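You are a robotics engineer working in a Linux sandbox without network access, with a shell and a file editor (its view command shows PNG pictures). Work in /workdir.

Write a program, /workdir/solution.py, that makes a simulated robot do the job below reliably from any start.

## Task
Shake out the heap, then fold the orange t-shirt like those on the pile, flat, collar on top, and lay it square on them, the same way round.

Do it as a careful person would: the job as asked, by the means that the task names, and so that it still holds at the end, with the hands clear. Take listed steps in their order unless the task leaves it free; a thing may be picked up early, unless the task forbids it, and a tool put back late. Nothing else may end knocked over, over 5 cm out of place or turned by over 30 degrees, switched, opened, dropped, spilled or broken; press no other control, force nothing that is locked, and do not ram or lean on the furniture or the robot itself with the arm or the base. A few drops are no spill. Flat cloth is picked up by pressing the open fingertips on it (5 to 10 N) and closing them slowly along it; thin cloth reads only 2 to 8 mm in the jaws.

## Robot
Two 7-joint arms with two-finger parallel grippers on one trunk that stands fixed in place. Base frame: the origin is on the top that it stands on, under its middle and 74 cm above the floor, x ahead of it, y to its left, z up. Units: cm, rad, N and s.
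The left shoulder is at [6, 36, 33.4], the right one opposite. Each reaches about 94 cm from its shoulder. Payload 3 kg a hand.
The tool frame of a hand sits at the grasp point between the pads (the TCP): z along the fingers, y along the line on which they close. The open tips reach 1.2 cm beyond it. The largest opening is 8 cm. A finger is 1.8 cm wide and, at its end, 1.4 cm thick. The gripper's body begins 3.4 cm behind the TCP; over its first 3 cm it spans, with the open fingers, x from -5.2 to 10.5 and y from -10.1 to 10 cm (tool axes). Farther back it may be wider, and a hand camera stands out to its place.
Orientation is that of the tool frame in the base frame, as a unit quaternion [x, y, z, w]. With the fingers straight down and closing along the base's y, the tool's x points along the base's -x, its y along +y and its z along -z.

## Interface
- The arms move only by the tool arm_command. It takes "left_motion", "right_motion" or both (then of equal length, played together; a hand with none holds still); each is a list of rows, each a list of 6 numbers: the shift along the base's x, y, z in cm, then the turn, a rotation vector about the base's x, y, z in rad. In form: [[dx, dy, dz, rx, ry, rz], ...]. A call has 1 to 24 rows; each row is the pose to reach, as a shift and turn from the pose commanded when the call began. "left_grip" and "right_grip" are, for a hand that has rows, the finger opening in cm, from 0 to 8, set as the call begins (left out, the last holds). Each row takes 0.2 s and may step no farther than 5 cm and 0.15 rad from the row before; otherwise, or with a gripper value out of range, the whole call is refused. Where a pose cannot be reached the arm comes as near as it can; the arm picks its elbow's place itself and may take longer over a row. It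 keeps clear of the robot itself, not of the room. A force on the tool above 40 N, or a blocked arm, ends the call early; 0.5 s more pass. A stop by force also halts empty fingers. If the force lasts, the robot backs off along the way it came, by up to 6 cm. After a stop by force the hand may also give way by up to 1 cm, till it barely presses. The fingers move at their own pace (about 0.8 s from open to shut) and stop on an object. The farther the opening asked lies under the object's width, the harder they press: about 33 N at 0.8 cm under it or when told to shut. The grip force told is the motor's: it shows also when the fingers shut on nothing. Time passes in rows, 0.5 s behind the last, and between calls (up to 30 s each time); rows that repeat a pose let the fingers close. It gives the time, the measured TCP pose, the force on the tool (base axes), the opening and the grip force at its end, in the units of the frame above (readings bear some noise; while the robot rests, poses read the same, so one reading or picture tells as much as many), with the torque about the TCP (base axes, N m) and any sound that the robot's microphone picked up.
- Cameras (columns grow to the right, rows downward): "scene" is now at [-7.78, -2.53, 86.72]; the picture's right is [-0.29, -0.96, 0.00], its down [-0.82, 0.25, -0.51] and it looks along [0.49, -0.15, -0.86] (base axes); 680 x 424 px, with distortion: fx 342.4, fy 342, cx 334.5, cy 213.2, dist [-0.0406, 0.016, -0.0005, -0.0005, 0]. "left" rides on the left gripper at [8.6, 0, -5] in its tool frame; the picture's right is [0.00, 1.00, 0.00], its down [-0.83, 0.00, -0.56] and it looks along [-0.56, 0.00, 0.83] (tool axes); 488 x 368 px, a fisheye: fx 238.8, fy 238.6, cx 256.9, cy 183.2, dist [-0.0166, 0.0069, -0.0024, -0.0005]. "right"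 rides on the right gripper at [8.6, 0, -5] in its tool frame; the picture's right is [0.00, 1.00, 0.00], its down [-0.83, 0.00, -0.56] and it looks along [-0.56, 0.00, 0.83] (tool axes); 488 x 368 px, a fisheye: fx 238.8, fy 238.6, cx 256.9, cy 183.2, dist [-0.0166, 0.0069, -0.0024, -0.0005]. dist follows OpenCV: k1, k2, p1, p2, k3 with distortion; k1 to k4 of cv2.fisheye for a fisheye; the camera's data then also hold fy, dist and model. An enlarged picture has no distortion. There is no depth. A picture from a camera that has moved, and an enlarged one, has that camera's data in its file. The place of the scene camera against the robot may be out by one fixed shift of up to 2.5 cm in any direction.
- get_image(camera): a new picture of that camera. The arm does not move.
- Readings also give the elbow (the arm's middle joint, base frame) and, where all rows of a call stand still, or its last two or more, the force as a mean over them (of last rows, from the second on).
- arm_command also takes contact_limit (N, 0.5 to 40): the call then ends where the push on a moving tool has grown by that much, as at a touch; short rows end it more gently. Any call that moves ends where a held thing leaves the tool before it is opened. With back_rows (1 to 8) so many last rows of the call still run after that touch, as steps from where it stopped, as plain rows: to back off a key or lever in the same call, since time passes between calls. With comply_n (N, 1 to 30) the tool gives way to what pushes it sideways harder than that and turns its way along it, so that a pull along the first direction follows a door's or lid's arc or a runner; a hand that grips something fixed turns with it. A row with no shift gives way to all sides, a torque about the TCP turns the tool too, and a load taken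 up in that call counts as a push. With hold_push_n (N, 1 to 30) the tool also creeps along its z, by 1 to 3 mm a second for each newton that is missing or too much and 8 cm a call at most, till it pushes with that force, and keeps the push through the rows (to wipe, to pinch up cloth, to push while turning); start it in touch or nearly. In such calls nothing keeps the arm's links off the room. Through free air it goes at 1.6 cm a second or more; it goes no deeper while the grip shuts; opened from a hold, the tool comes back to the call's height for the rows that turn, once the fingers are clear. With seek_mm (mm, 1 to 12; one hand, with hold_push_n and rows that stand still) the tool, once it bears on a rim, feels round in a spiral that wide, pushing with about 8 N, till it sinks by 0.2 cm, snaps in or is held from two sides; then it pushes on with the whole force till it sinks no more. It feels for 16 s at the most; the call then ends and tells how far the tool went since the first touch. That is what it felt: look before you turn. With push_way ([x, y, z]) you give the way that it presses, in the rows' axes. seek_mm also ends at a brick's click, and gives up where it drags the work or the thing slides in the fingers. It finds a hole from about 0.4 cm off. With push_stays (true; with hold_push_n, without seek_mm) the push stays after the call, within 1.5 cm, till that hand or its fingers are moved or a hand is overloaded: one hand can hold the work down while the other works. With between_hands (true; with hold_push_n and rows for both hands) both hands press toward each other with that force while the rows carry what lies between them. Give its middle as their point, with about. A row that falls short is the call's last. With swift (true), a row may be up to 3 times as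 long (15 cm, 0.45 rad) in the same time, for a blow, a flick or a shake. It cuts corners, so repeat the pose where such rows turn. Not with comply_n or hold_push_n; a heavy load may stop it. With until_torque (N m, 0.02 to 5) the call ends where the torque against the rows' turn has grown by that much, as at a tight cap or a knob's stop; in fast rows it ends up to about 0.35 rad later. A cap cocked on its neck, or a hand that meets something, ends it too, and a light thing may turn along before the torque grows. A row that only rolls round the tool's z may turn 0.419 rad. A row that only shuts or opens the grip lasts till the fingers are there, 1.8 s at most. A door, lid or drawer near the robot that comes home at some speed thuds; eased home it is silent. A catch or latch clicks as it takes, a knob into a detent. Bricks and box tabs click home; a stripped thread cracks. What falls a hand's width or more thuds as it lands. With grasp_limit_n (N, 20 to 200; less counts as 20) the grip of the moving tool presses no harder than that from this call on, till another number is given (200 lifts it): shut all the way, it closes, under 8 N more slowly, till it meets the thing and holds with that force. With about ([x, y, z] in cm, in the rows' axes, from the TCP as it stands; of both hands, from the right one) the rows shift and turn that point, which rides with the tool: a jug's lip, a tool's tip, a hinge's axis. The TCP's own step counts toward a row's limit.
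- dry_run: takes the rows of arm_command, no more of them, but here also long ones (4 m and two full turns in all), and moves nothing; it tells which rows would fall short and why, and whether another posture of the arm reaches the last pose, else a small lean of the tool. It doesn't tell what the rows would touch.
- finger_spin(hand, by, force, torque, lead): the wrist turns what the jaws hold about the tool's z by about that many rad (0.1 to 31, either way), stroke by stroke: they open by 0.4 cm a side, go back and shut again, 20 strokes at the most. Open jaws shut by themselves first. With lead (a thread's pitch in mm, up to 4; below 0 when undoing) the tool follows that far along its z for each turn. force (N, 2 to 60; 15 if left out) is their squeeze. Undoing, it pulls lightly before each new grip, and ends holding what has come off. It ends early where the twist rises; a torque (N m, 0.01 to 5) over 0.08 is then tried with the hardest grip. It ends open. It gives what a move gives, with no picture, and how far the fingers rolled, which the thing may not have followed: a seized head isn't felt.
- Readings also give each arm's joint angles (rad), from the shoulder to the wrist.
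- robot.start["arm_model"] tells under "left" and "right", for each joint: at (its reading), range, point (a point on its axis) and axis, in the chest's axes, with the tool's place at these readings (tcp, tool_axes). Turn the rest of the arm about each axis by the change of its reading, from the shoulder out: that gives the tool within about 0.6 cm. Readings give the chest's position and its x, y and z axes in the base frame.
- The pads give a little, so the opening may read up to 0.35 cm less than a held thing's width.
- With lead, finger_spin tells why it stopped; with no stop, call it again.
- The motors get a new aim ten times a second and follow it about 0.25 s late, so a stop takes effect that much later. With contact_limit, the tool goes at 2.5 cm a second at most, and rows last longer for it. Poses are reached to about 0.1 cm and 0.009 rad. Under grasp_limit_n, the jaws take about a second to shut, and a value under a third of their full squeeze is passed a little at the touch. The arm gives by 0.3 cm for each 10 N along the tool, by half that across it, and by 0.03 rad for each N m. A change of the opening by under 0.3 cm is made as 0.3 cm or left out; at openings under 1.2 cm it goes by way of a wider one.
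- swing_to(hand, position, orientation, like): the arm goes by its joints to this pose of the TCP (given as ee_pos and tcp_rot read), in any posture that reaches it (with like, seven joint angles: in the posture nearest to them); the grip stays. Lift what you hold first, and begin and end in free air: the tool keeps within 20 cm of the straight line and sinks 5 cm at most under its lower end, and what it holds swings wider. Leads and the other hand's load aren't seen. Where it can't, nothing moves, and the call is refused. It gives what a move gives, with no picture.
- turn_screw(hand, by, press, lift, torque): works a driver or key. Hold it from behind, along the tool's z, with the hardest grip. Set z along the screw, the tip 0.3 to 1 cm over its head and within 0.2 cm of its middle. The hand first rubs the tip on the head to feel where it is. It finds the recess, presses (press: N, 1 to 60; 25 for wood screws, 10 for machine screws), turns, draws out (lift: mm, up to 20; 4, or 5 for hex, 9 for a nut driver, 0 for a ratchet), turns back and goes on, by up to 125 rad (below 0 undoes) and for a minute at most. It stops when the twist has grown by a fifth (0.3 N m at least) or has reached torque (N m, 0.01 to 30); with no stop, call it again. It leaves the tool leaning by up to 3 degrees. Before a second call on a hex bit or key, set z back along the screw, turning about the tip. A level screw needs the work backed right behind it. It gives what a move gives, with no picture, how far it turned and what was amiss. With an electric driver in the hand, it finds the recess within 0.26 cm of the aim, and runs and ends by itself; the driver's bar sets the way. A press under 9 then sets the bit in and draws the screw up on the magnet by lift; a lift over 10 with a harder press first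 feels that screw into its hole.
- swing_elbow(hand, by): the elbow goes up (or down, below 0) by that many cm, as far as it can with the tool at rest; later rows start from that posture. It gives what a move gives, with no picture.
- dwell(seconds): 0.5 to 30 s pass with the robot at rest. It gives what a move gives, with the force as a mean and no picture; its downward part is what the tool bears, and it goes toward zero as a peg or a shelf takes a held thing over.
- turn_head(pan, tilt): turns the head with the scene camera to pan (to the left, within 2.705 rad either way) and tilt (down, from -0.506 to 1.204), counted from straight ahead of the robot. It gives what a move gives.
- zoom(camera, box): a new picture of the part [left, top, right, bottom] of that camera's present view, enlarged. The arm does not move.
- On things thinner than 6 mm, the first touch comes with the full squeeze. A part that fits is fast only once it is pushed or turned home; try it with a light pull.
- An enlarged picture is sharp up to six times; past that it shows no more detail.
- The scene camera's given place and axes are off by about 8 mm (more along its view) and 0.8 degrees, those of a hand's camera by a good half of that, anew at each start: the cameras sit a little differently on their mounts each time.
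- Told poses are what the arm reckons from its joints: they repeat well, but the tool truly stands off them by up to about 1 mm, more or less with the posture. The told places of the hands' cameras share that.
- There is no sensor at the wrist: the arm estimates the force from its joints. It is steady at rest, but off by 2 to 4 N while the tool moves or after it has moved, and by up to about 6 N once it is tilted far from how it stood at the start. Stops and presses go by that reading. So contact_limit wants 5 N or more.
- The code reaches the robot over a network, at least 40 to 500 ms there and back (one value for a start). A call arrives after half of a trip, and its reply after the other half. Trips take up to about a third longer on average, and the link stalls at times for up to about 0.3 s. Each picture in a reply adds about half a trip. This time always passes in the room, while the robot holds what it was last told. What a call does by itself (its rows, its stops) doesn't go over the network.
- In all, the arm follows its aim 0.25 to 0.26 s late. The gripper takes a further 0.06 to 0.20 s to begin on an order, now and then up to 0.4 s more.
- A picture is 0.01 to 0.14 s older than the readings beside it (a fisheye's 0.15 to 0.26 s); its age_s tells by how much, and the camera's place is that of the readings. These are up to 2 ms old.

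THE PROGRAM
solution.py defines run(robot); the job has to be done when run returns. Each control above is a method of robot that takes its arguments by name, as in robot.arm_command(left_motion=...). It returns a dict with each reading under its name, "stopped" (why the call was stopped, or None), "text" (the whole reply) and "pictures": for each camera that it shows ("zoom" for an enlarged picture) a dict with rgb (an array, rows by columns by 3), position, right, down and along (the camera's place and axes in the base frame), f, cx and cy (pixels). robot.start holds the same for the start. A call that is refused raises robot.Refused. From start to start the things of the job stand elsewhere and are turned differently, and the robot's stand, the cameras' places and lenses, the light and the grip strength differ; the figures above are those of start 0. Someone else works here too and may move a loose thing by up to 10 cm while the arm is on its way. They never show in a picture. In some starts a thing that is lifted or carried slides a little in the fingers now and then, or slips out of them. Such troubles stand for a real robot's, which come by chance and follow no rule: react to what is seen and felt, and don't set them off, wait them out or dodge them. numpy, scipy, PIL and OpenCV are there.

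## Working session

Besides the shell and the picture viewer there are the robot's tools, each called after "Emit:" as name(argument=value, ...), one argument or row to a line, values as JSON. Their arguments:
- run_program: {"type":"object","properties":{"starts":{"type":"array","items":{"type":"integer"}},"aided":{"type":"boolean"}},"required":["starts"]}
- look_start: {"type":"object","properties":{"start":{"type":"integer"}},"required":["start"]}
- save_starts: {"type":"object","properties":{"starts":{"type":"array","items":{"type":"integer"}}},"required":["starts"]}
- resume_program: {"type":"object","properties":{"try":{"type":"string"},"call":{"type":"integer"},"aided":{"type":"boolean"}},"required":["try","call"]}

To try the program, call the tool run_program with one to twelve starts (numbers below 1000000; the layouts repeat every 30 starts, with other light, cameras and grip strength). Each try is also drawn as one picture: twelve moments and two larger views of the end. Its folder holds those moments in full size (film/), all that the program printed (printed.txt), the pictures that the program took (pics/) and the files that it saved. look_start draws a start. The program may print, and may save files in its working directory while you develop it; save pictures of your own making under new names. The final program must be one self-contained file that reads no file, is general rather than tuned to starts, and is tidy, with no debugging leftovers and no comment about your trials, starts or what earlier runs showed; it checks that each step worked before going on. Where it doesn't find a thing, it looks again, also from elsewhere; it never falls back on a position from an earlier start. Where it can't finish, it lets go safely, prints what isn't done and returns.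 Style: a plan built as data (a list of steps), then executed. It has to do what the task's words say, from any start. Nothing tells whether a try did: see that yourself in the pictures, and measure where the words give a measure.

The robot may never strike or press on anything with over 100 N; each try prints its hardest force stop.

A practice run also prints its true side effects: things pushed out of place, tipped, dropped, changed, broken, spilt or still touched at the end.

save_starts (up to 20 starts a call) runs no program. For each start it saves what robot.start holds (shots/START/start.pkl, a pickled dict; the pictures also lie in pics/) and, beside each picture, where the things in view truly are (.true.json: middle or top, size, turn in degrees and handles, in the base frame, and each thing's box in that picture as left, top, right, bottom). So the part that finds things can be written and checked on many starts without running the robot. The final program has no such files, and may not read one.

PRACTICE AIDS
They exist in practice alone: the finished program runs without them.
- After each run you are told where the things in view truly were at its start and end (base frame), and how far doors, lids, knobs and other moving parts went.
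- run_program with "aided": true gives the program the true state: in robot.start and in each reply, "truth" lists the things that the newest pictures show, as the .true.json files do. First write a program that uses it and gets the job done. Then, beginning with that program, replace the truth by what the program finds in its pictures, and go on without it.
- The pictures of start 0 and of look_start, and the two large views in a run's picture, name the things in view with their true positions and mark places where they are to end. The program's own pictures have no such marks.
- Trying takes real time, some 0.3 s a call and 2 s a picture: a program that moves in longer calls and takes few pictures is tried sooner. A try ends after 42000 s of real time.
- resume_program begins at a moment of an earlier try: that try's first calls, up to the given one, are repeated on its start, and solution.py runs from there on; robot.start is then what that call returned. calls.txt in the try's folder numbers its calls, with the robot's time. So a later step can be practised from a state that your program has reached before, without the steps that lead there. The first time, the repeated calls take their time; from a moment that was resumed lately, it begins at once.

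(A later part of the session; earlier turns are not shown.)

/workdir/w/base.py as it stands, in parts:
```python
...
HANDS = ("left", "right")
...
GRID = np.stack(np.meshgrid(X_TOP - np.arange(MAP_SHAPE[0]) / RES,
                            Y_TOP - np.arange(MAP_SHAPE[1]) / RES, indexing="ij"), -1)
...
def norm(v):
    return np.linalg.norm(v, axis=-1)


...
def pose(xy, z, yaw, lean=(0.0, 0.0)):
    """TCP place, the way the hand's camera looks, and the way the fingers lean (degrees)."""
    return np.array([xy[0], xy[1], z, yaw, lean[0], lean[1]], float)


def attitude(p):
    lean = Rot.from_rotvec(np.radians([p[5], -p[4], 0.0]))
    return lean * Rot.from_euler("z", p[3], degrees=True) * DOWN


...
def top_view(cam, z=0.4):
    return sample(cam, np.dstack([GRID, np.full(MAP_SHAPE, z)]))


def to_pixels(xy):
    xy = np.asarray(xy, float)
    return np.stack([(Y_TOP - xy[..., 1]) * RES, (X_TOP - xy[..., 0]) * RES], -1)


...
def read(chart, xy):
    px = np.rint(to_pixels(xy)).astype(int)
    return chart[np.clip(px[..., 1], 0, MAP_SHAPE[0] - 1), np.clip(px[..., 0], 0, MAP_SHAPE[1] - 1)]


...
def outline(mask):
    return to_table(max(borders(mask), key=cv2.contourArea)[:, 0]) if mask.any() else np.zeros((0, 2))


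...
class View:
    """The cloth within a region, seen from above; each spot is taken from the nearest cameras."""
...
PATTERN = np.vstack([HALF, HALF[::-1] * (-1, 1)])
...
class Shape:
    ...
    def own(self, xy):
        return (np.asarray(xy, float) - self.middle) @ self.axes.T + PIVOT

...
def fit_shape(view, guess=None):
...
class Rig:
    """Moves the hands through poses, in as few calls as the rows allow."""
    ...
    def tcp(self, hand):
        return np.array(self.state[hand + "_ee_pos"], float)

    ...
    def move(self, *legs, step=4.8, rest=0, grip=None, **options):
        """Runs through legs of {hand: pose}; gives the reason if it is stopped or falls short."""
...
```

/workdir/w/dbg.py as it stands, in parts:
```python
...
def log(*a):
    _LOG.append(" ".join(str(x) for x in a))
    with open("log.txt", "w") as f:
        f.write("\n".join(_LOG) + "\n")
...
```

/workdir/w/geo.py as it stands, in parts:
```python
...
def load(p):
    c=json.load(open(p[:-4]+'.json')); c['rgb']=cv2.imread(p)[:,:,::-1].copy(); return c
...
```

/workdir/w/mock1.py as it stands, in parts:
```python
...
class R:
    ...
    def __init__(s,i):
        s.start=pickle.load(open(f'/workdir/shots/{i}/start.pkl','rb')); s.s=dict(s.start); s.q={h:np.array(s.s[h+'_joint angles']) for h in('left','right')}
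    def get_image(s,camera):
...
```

View /tmp/a.png

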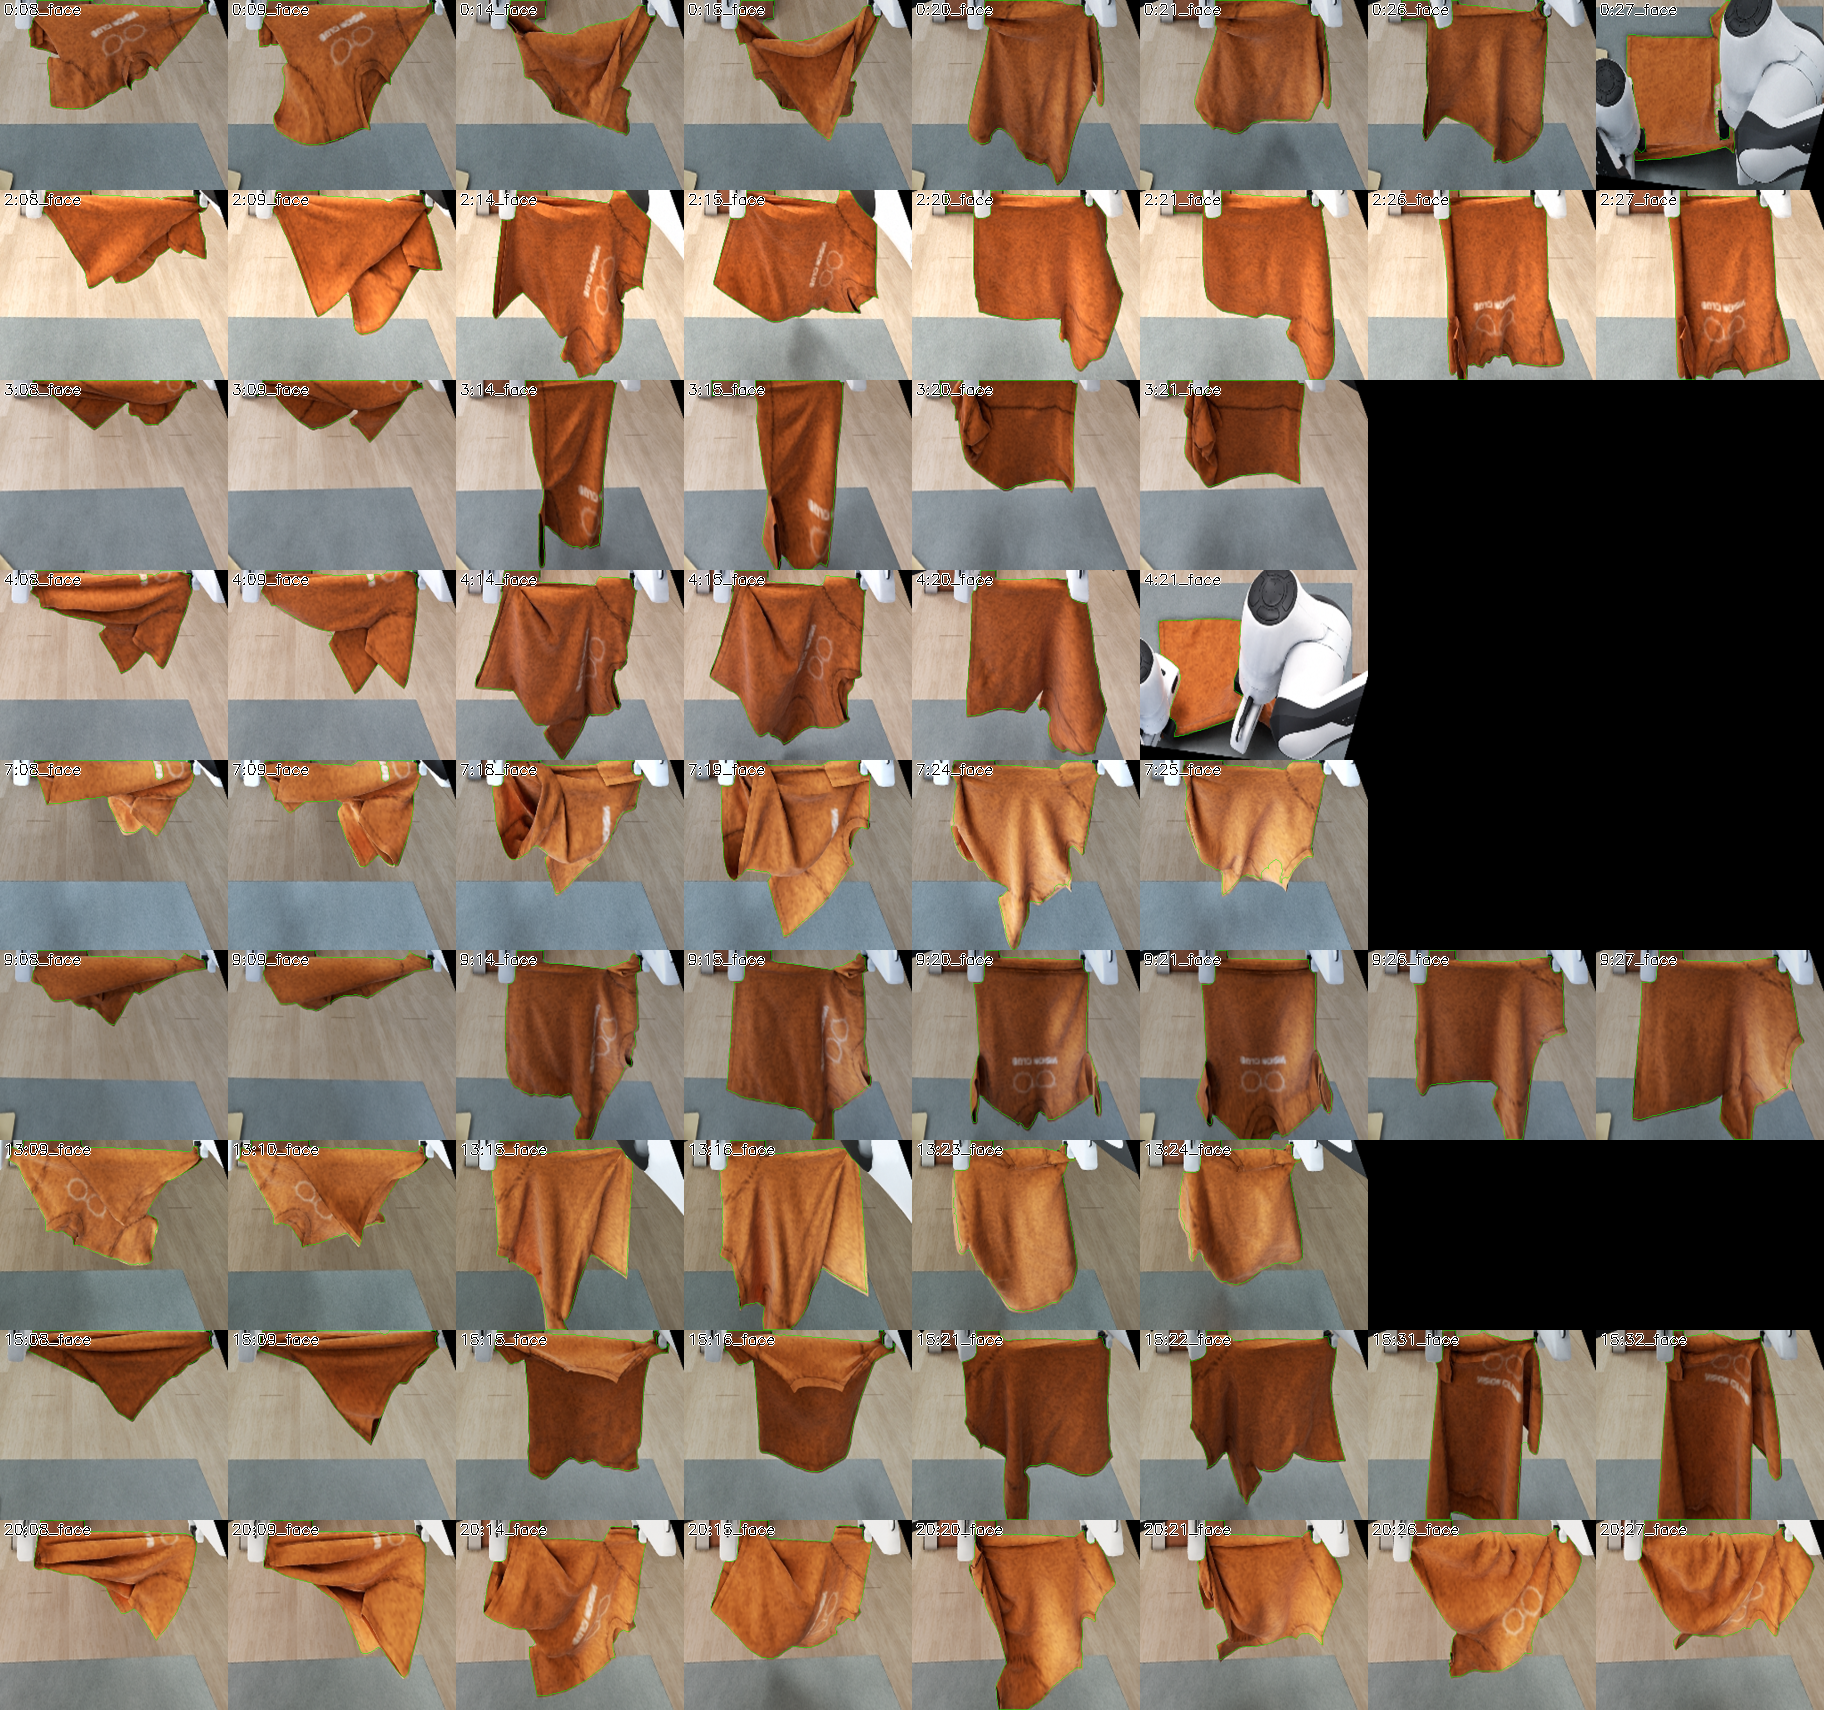

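View /tmp/b.png

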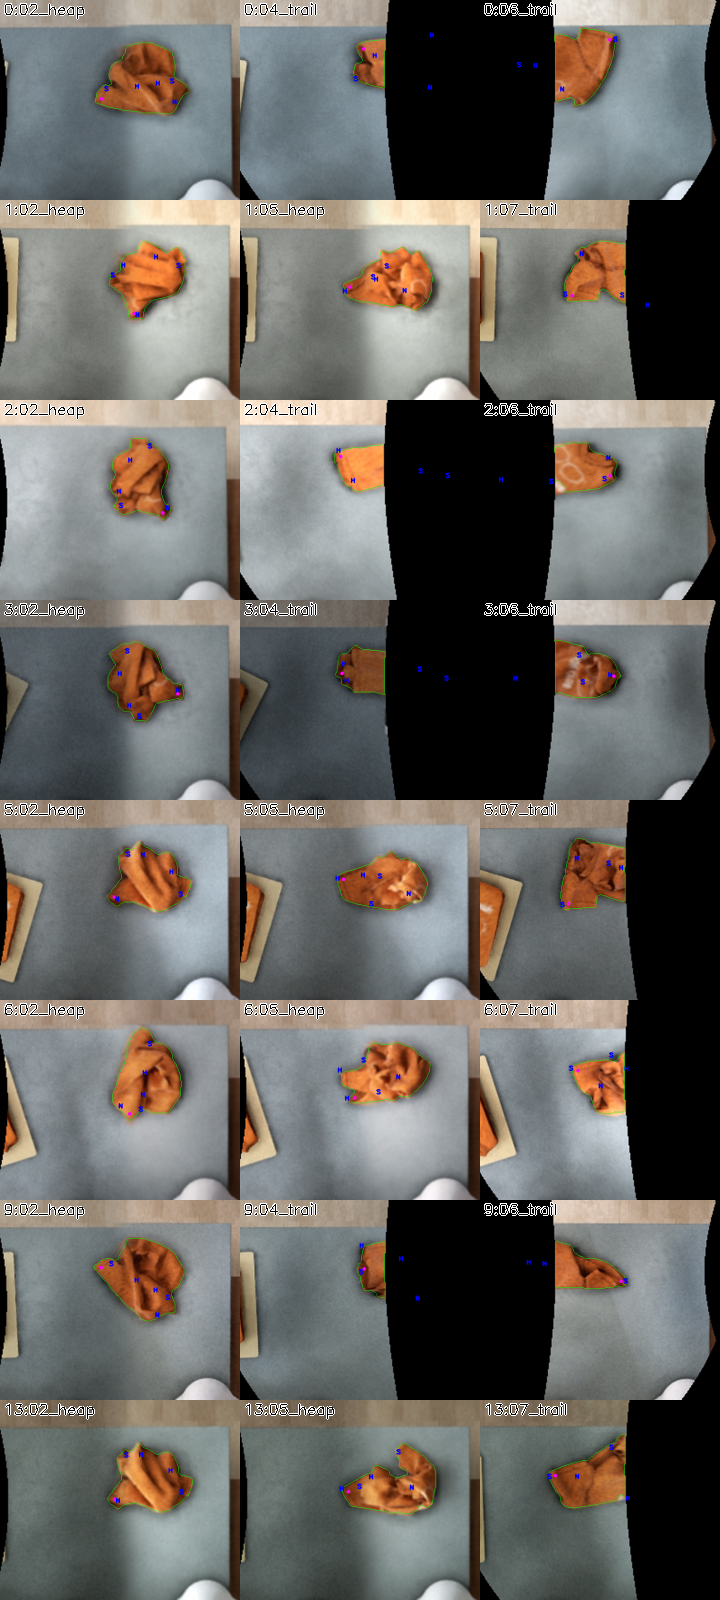

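```bash
cd /workdir/w; cat > libv.py <<'E'
import json,glob,re,os,ast,numpy as np,cv2
def cam(f):
    j=json.load(open(f[:-4]+'.json')); j=j.get('camera',j)
    c={k:(np.array(v) if isinstance(v,list) and k!='dist' else v) for k,v in j.items()}
    c['rgb']=cv2.imread(f)[:,:,::-1].copy(); return c
def surveys(run):
    """(name, [left,right], info) for each survey of a run"""
    out=[]
    for d in sorted(glob.glob(f'/workdir/runs/{run}_start*'),key=lambda d:int(d.split('start')[1])):
        L=open(d+'/log.txt').read().split('\n')
        calls={int(l.split()[0]):float(l.split()[1]) for l in open(d+'/calls.txt') if l[:1].isdigit()}
        fs=sorted(glob.glob(d+'/pics/*_left.png'))
        pairs=[]
        for f in fs:
            n=int(os.path.basename(f)[:3]); g=d+'/pics/%03d_right.png'%(n+1)
            if n and os.path.exists(g):
                c=cam(f)
                if c['position'][2]>44: pairs.append((f,g))
        info=[];T=None
        for l in L:
            if l.startswith('table'): tab=[float(x) for x in re.findall(r'-?[\d.]+',l)]
            if l.startswith('    T '):
                m=re.match(r'    T (\[\[.*\]\]) (\[.*\])',l); T=np.array(ast.literal_eval(m.group(1))+[ast.literal_eval(m.group(2))])
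            m=re.match(r'  show (\d+) (survey|strip|packet|heap)',l)
            if m and (m.group(2)!='heap' or not info): info.append(dict(n=int(m.group(1)),kind=m.group(2),T=T,far=tab[0],side=tab[1]))
        if len(info)!=len(pairs): print('mismatch',d,len(info),len(pairs))
        for i,p in zip(info,pairs): out.append((d.split('start')[1]+':%d'%i['n'],p,i))
    return out
E
cat > t10.py <<'E'
from libv import *
exec(open('dbg.py').read()+open('base.py').read())
S=surveys('010'); print(len(S))
im=np.full((560,640,3),255,np.uint8); P=lambda p:np.int32(np.stack([320+p[...,0]*12,530-p[...,1]*12],-1))
cols=[(255,0,0),(0,160,0),(0,0,255),(200,0,200),(0,160,200),(0,0,0)]
k=0
for name,p,i in S:
    if name in('4:22','5:24','9:28','15:23','9:22','2:22'):
        reg=(GRID[...,0]<i['far']+.3)&(GRID[...,1]>i['side']+.3)&(GRID[...,1]<16)
        v=View([cam(f) for f in p],reg); s=fit_shape(v); o=s.own(v.outline[v.free])
        for q in P(o): cv2.circle(im,tuple(map(int,q)),1,cols[k],-1)
        k+=1; print(name,s.own(i['T'][:,:2]).round(1).tolist())
cv2.polylines(im,[P(PATTERN)],True,(150,150,150),1)
for u in range(-25,26,5): cv2.putText(im,str(u),tuple(map(int,P(np.array([u,-2.])))),0,.4,(0,0,0))
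for v in range(0,45,5): cv2.putText(im,str(v),tuple(map(int,P(np.array([0.,v])))),0,.4,(0,0,0))
cv2.imwrite('/tmp/a.png',cv2.resize(im,None,fx=1.5,fy=1.5))
E
python3 t10.py; python3 - <<'E'
import pickle
s=pickle.load(open('/workdir/shots/0/start.pkl','rb'))
m=s['arm_model']['right']
print([j['range'] for j in (m['joints'] if 'joints' in m else m) if isinstance(j,dict)])
E
cd ../runs; for s in 0 1 2 3 4 5 6 7 9 13 15 20; do grep -E "variant|PINCH|TAUT" 010_start$s/log.txt | sed -e 's/np.float64//g' | python3 -c "
import sys,ast,numpy as np
o=[]
for l in sys.stdin:
    if l[0]=='P':
        d=ast.literal_eval(l[8:]); x=list(d.values())
        o.append('/'.join('%.2f'%v[2] for v in x)+('(%.1f)'%np.linalg.norm(np.subtract(x[0][0],x[1][0])) if len(x)==2 else ''))
    else: o.append(l.strip().replace('variant ','').replace('TAUT ','T')+';')
print($s,' '.join(o))"; done; grep -rh "dry" /workdir/runs/00*/log.txt /workdir/runs/00*/printed.txt | head -3; grep -l dry_run /workdir/runs/*/solution.py
```

```text
mismatch /workdir/runs/010_start3 10 9
mismatch /workdir/runs/010_start15 7 6
mismatch /workdir/runs/010_start20 5 4
81
2:22 [[-14.4, -0.1], [9.7, 1.4], [3.6, 33.4], [-19.1, 30.7], [-0.5, 41.7]]
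4:22 [[-15.0, -1.0], [5.6, 0.1], [2.3, 27.6], [-24.8, 31.5], [0.1, 39.7]]
5:24 [[15.2, -0.6], [-2.7, 4.8], [0.3, 34.0], [23.3, 27.4], [1.2, 40.6]]
9:22 [[14.0, 0.2], [-16.6, -0.4], [-13.6, 35.2], [22.9, 29.9], [-0.3, 34.4]]
9:28 [[-15.4, -2.3], [7.6, -1.2], [14.5, 33.8], [-18.3, 29.7], [1.0, 39.8]]
15:23 [[-6.0, 2.7], [14.8, -0.5], [16.3, 32.6], [-16.6, 34.6], [-2.5, 40.6]]
[]
0 2.4 8.3; 0.52 0.64 0.38 T48.4; 0.36/0.44(16.3) T39.0; 0.71/0.40(24.5) T29.0; 0.39/0.53(22.9) T29.3;
1 1.3 8.3; 0.47 0.40 0.45 T47.5; 0.42/0.40(24.9) T30.3;
2 1.3 7.2; 0.63 0.65 0.66 T43.0; 0.42/0.43(23.7) T35.7; 0.40/0.34(27.2) T28.7; 0.34/0.42(22.3) T25.0;
3 2.4 7.2; 0.44 0.36 0.42 T46.5; 0.48/0.18(21.3) T26.9; 0.42/0.38(26.8) T28.3;
4 2.4 8.3; 0.39 0.44 0.44 T43.4; 0.37/0.35(28.6) T36.2; 0.30/0.32(23.0) T25.1; 0.41/0.39(30.5) 0.30 0.39
5 1.3 7.2; 0.41 0.43 0.36 T58.3; 0.43/0.65(24.4) T28.5; 0.00/0.43(23.8) 0.38 T27.6; 0.29/0.31(25.9)
6 1.3 7.2; 0.40 0.32 0.38 T50.7; 0.38/0.48(25.1) T30.5;
7 2.4 7.2; 0.61 0.40 0.67 T44.6; 0.57/0.44(27.0) 0.42/0.48(20.3) T36.4; 0.40/0.48(31.0) T40.6;
9 1.3 8.3; 0.51 0.84 0.45 T47.8; 0.27/0.39(23.9) T36.0; 0.42/0.39(26.5) T29.0; 0.36/0.45(32.0) T35.3;
13 1.3 8.3; 0.43 0.39 0.31 T51.9; 0.35/0.43(25.2) T35.3; 0.39/0.62(23.9) T27.5;
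15 2.4 7.2; 0.38 0.49 0.38 T49.1; 0.38 0.46 T44.2; 0.23/0.38(25.7) T38.3; 0.42/0.27(22.8) T26.9;
20 2.4 8.3; 0.46 0.68 0.24 T42.4; 0.73/0.41(26.0) T35.4; 0.49/0.43(26.7) T31.0; 0.35/0.43(26.0) T39.7;
```

View /tmp/a.png

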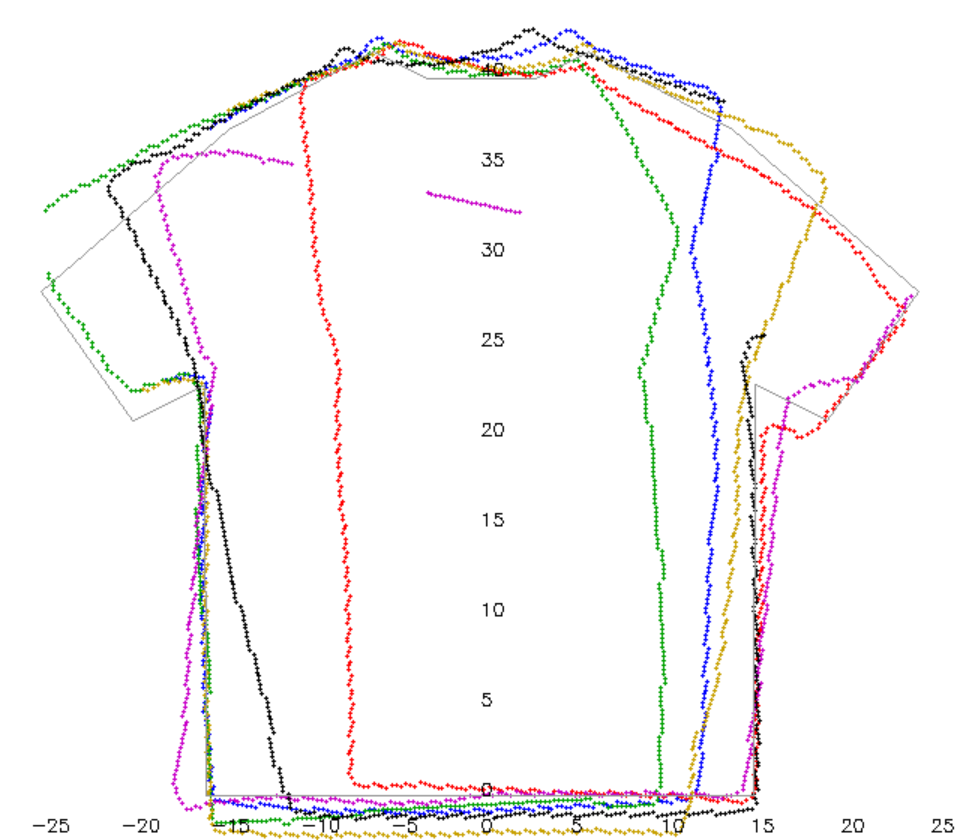

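```bash
cd /workdir/w; cat > p2.py <<'E'
def rows_for(rig, legs):
    args = {}
    for h in HANDS:
        back = Rot.from_quat(rig.state[h + "_tcp_rot"]).inv(); now = rig.at[h]; rows = []
        for leg in legs:
            goal = leg.get(h, now)
            for t in (0.25, 0.5, 0.75, 1):
                r = now + (goal - now) * t
                rows.append(np.r_[r[:3] - rig.tcp(h), (attitude(r) * back).as_rotvec()].tolist())
            now = goal
        args[h + "_motion"] = rows
    return args
def run(robot):
    rig = Rig(robot)
    log(robot.start["arm_model"]["right"])
    S = {"left": pose((35, 2), 42, -90), "right": pose((36, -30), 42, 90)}
    rig.move(S)
    def dry(name, *legs):
        t = time.time()
        try:
            r = robot.dry_run(**rows_for(rig, legs))
            log(name, "%.1fs" % (time.time() - t), {k: v for k, v in r.items() if k not in ("pictures", "truth")})
        except Exception as e:
            log(name, "EXC", e)
    dry("ok", {"left": pose((40, 5), 14, -90), "right": pose((40, -25), 14, 90)})
    dry("far", {"left": pose((60, -45), 14, -90), "right": pose((40, -55), 14, 90)})
    dry("f1", {"left": pose((24, -1), 14, 11), "right": pose((48, 4), 14, 191)})
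    dry("f1b", {"left": pose((24, -1), 14, 11), "right": pose((48, 4), 14, 11)})
    dry("f13", {"left": pose((50, -33), 14, -185, (26, -2)), "right": pose((27, -31), 14, -5, (-24, 1))})
    dry("f3", {"left": pose((51, -23), 14, -165), "right": pose((28, -28), 14, 15, (-20, 0))})
    dry("clash", {"left": pose((40, -8), 14, -90), "right": pose((40, -14), 14, 90)})
    dry("post", {"left": pose((9, 2), 8, -90), "right": pose((40, -25), 14, 90)})
    dry("wall", {"left": pose((40, 5), 14, -90), "right": pose((20, -26), 4, 90)})
E
cat dbg.py base.py p2.py > ../solution.py
```

```text
(no output)
```

Emit:
run_program(
  starts=[0],
  aided=true,
)

```text
start 0: the program ran to its end; ended at 4 s after 10 calls; force stops 0; side effects: none; picture: runs/011_start0/film.png
truly, at the start (base frame, cm): orange t-shirt middle [39.4, -17.6, 2.7], its own corners (two of the hem, then the upper outer ends) [[38.8, -16.8, 0.1], [39.7, -22.6, 0.1], [40.3, -26.6, 0.2], [38.2, -8.5, 0.1]], the middle of its top edge [34.6, -27.2, 0.3], 24% lying open
truly, at the end (base frame, cm): orange t-shirt middle [39.4, -17.6, 2.7], its own corners (two of the hem, then the upper outer ends) [[38.8, -16.8, 0.1], [39.7, -22.6, 0.1], [40.3, -26.6, 0.2], [38.2, -8.5, 0.1]], the middle of its top edge [34.6, -27.2, 0.3], 24% lying open
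```

```bash
cd /workdir/runs; cut -c1-900 011_start0/log.txt
```

```text
{'at': [-0.18169, -0.61715, 0.03665, 2.79689, 0.02583, 0.96133, -0.16668], 'range': [[-2.86234, 2.86234], [-1.72788, 1.72788], [-2.86234, 2.86234], [0.10472, 3.03687], [-2.86234, 2.86234], [-0.57596, 3.12414], [-3.64774, 2.07694]], 'point': [[6.0, -36.0, 0.0], [6.0, -36.0, 0.0], [-11.99, -32.7, 25.77], [-5.32, -33.61, 30.55], [30.43, -39.41, 15.34], [30.43, -39.41, 15.34], [39.11, -40.87, 4.64]], 'axis': [[0.0, 0.0, 1.0], [0.1807, 0.9835, 0.0], [-0.5692, 0.1046, 0.8155], [0.1512, 0.9883, -0.0212], [0.8088, -0.136, -0.5722], [0.1658, 0.9862, 0.0], [0.0004, -0.0001, -1.0]], 'slides': [False, False, False, False, False, False, False], 'tcp': [39.11, -40.87, -5.36], 'tool_axes': [[-1.0, 0.0, -0.0004], [0.0, 1.0, -0.0001], [0.0004, -0.0001, -1.0]]}
  t=3.1 l [34.93, 2.09, 41.97] w8.00 F[0.1, 1.1, -1.4] e2 q0.2 r [35.98, -30.0, 41.98] w8.00 F[0.2, 0.6, -1.1] e-10 q-0.1 9s  
ok 0.4s {'stopped': None, 'text': 'every row is in reach', 'every row is in reach': ''}
far 1.2s {'stopped': None, 'text': 'left hand would fall short: row 3, 4 (row 3: the arm is stretched; short by 5.0 cm and 0.0 rad; no clear posture reaches the last pose from here)', 'left hand would fall short': 'row 3, 4 (row 3: the arm is stretched; short by 5.0 cm and 0.0 rad; no clear posture reaches the last pose from here)'}
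f1 1.5s {'stopped': None, 'text': 'every row is in reach', 'every row is in reach': ''}
f1b 1.6s {'stopped': None, 'text': 'left hand would fall short: row 3 (row 3: the arm would meet the other arm; short by 6.0 cm and 0.349 rad; another posture of the arm reaches the last pose)', 'left hand would fall short': 'row 3 (row 3: the arm would meet the other arm; short by 6.0 cm and 0.349 rad; another posture of the arm reaches the last pose)'}
f13 2.2s {'stopped': None, 'text': 'left hand would fall short: row 3, 4 (row 3: the arm would meet the other arm; short by 2.3 cm and 0.087 rad; another posture of the arm reaches the last pose)\nright hand would fall short: row 4 (row 4: the arm would meet the other arm; short by 6.6 cm and 0.384 rad; another posture of the arm reaches the last pose)', 'left hand would fall short': 'row 3, 4 (row 3: the arm would meet the other arm; short by 2.3 cm and 0.087 rad; another posture of the arm reaches the last pose)', 'right hand would fall short': 'row 4 (row 4: the arm would meet the other arm; short by 6.6 cm and 0.384 rad; another posture of the arm reaches the last pose)'}
f3 0.9s {'stopped': None, 'text': 'every row is in reach', 'every row is in reach': ''}
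clash 1.9s {'stopped': None, 'text': 'left hand would fall short: row 4 (row 4: the arm would meet the other arm; short by 2.9 cm and 0.0 rad; another posture of the arm reaches the last pose)\nright hand would fall short: row 4 (row 4: the arm would meet the other arm; short by 3.2 cm and 0.0 rad; another posture of the arm reaches the last pose)', 'left hand would fall short': 'row 4 (row 4: the arm would meet the other arm; short by 2.9 cm and 0.0 rad; another posture of the arm reaches the last pose)', 'right hand would fall short': 'row 4 (row 4: the arm would meet the other arm; short by 3.2 cm and 0.0 rad; another posture of the arm reaches the last pose)'}
post 1.0s {'stopped': None, 'text': "left hand would fall short: row 4 (row 4: the arm would meet the robot's body; short by 3.0 cm and 0.0 rad; no clear posture reaches the last pose from here; it does with the tool turned by [0.0, 0.524, 0.0] rad about the base axes)", 'left hand would fall short': "row 4 (row 4: the arm would meet the robot's body; short by 3.0 cm and 0.0 rad; no clear posture reaches the last pose from here; it does with the tool turned by [0.0, 0.524, 0.0] rad about the base axes)"}
wall 0.9s {'stopped': None, 'text': 'right hand would fall short: row 3, 4 (row 3: joint 4 at its end (1 is at the shoulder); short by 10.4 cm and 0.0 rad; no clear posture reaches the last pose from here; it does with the tool turned by [-0.262, 0.0, 0.0] rad about the base axes)', 'right hand would fall short': 'row 3, 4 (row 3: joint 4 at its end (1 is at the shoulder); short by 10.4 cm and 0.0 rad; no clear posture reaches the last pose from here; it does with the tool turned by [-0.262, 0.0, 0.0] rad about the base axes)'}
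```

```bash
cd /workdir/w; grep -h "^pile" ../runs/010_start*/log.txt | head -14 | cut -c1-60 | tr '\n' ';'; cat > t11.py <<'E'
import pickle
from libv import *
exec(open('dbg.py').read()+open('base.py').read())
ims=[]
for i in range(30):
    s=pickle.load(open(f'/workdir/shots/{i}/start.pkl','rb'))
    c=s['pictures']['scene']; rgb,seen=top_view(c,4.5)
    im=cv2.resize(rgb[50:290,30:270,::-1].copy(),None,fx=1,fy=1)
    for r in (10,20): cv2.circle(im,tuple(int(v) for v in to_pixels((6,36))-(30,50)),r*4,(0,255,0),1)
    cv2.putText(im,str(i),(3,14),0,.5,(255,255,0),1); ims.append(im)
cv2.imwrite('/tmp/a.png',np.vstack([np.hstack(ims[i:i+8]+[im*0]*(8-len(ims[i:i+8]))) for i in range(0,30,8)]))
E
python3 t11.py
```

```text
pile [34.1 33.9] 2.25 19.5 x 23.5 way -7 print 4.3;pile [38.5 29.2] 3.0 19.0 x 23.0 way 0 print 4.7;pile [33.4 33.1] 5.0 18.6 x 22.3 way 3 print 4.5;pile [33.  31.8] 3.5 19.3 x 22.9 way 15 print 4.5;pile [29.8 36.7] 4.75 18.9 x 22.2 way 15 print 3.9;pile [32.1 31.4] 3.75 19.1 x 22.9 way -18 print 4.5;pile [33.1 30.6] 3.5 18.7 x 22.5 way -26 print 4.1;pile [35.4 35.8] 4.75 18.6 x 22.2 way 24 print 4.3;pile [35.2 35.9] 4.0 19.0 x 22.7 way 24 print 4.5;pile [33.8 32.5] 8.0 21.1 x 28.6 way 27 print 0.9;pile [30.6 25.6] 3.25 18.8 x 22.9 way -15 print 4.3;pile [30.6 27.6] 3.75 18.7 x 22.4 way 18 print 4.4;pile [30.7 32.4] 2.75 18.9 x 23.1 way -16 print 4.2;pile [34.2 29.4] 4.0 18.7 x 22.5 way 3 print 4.2;
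```

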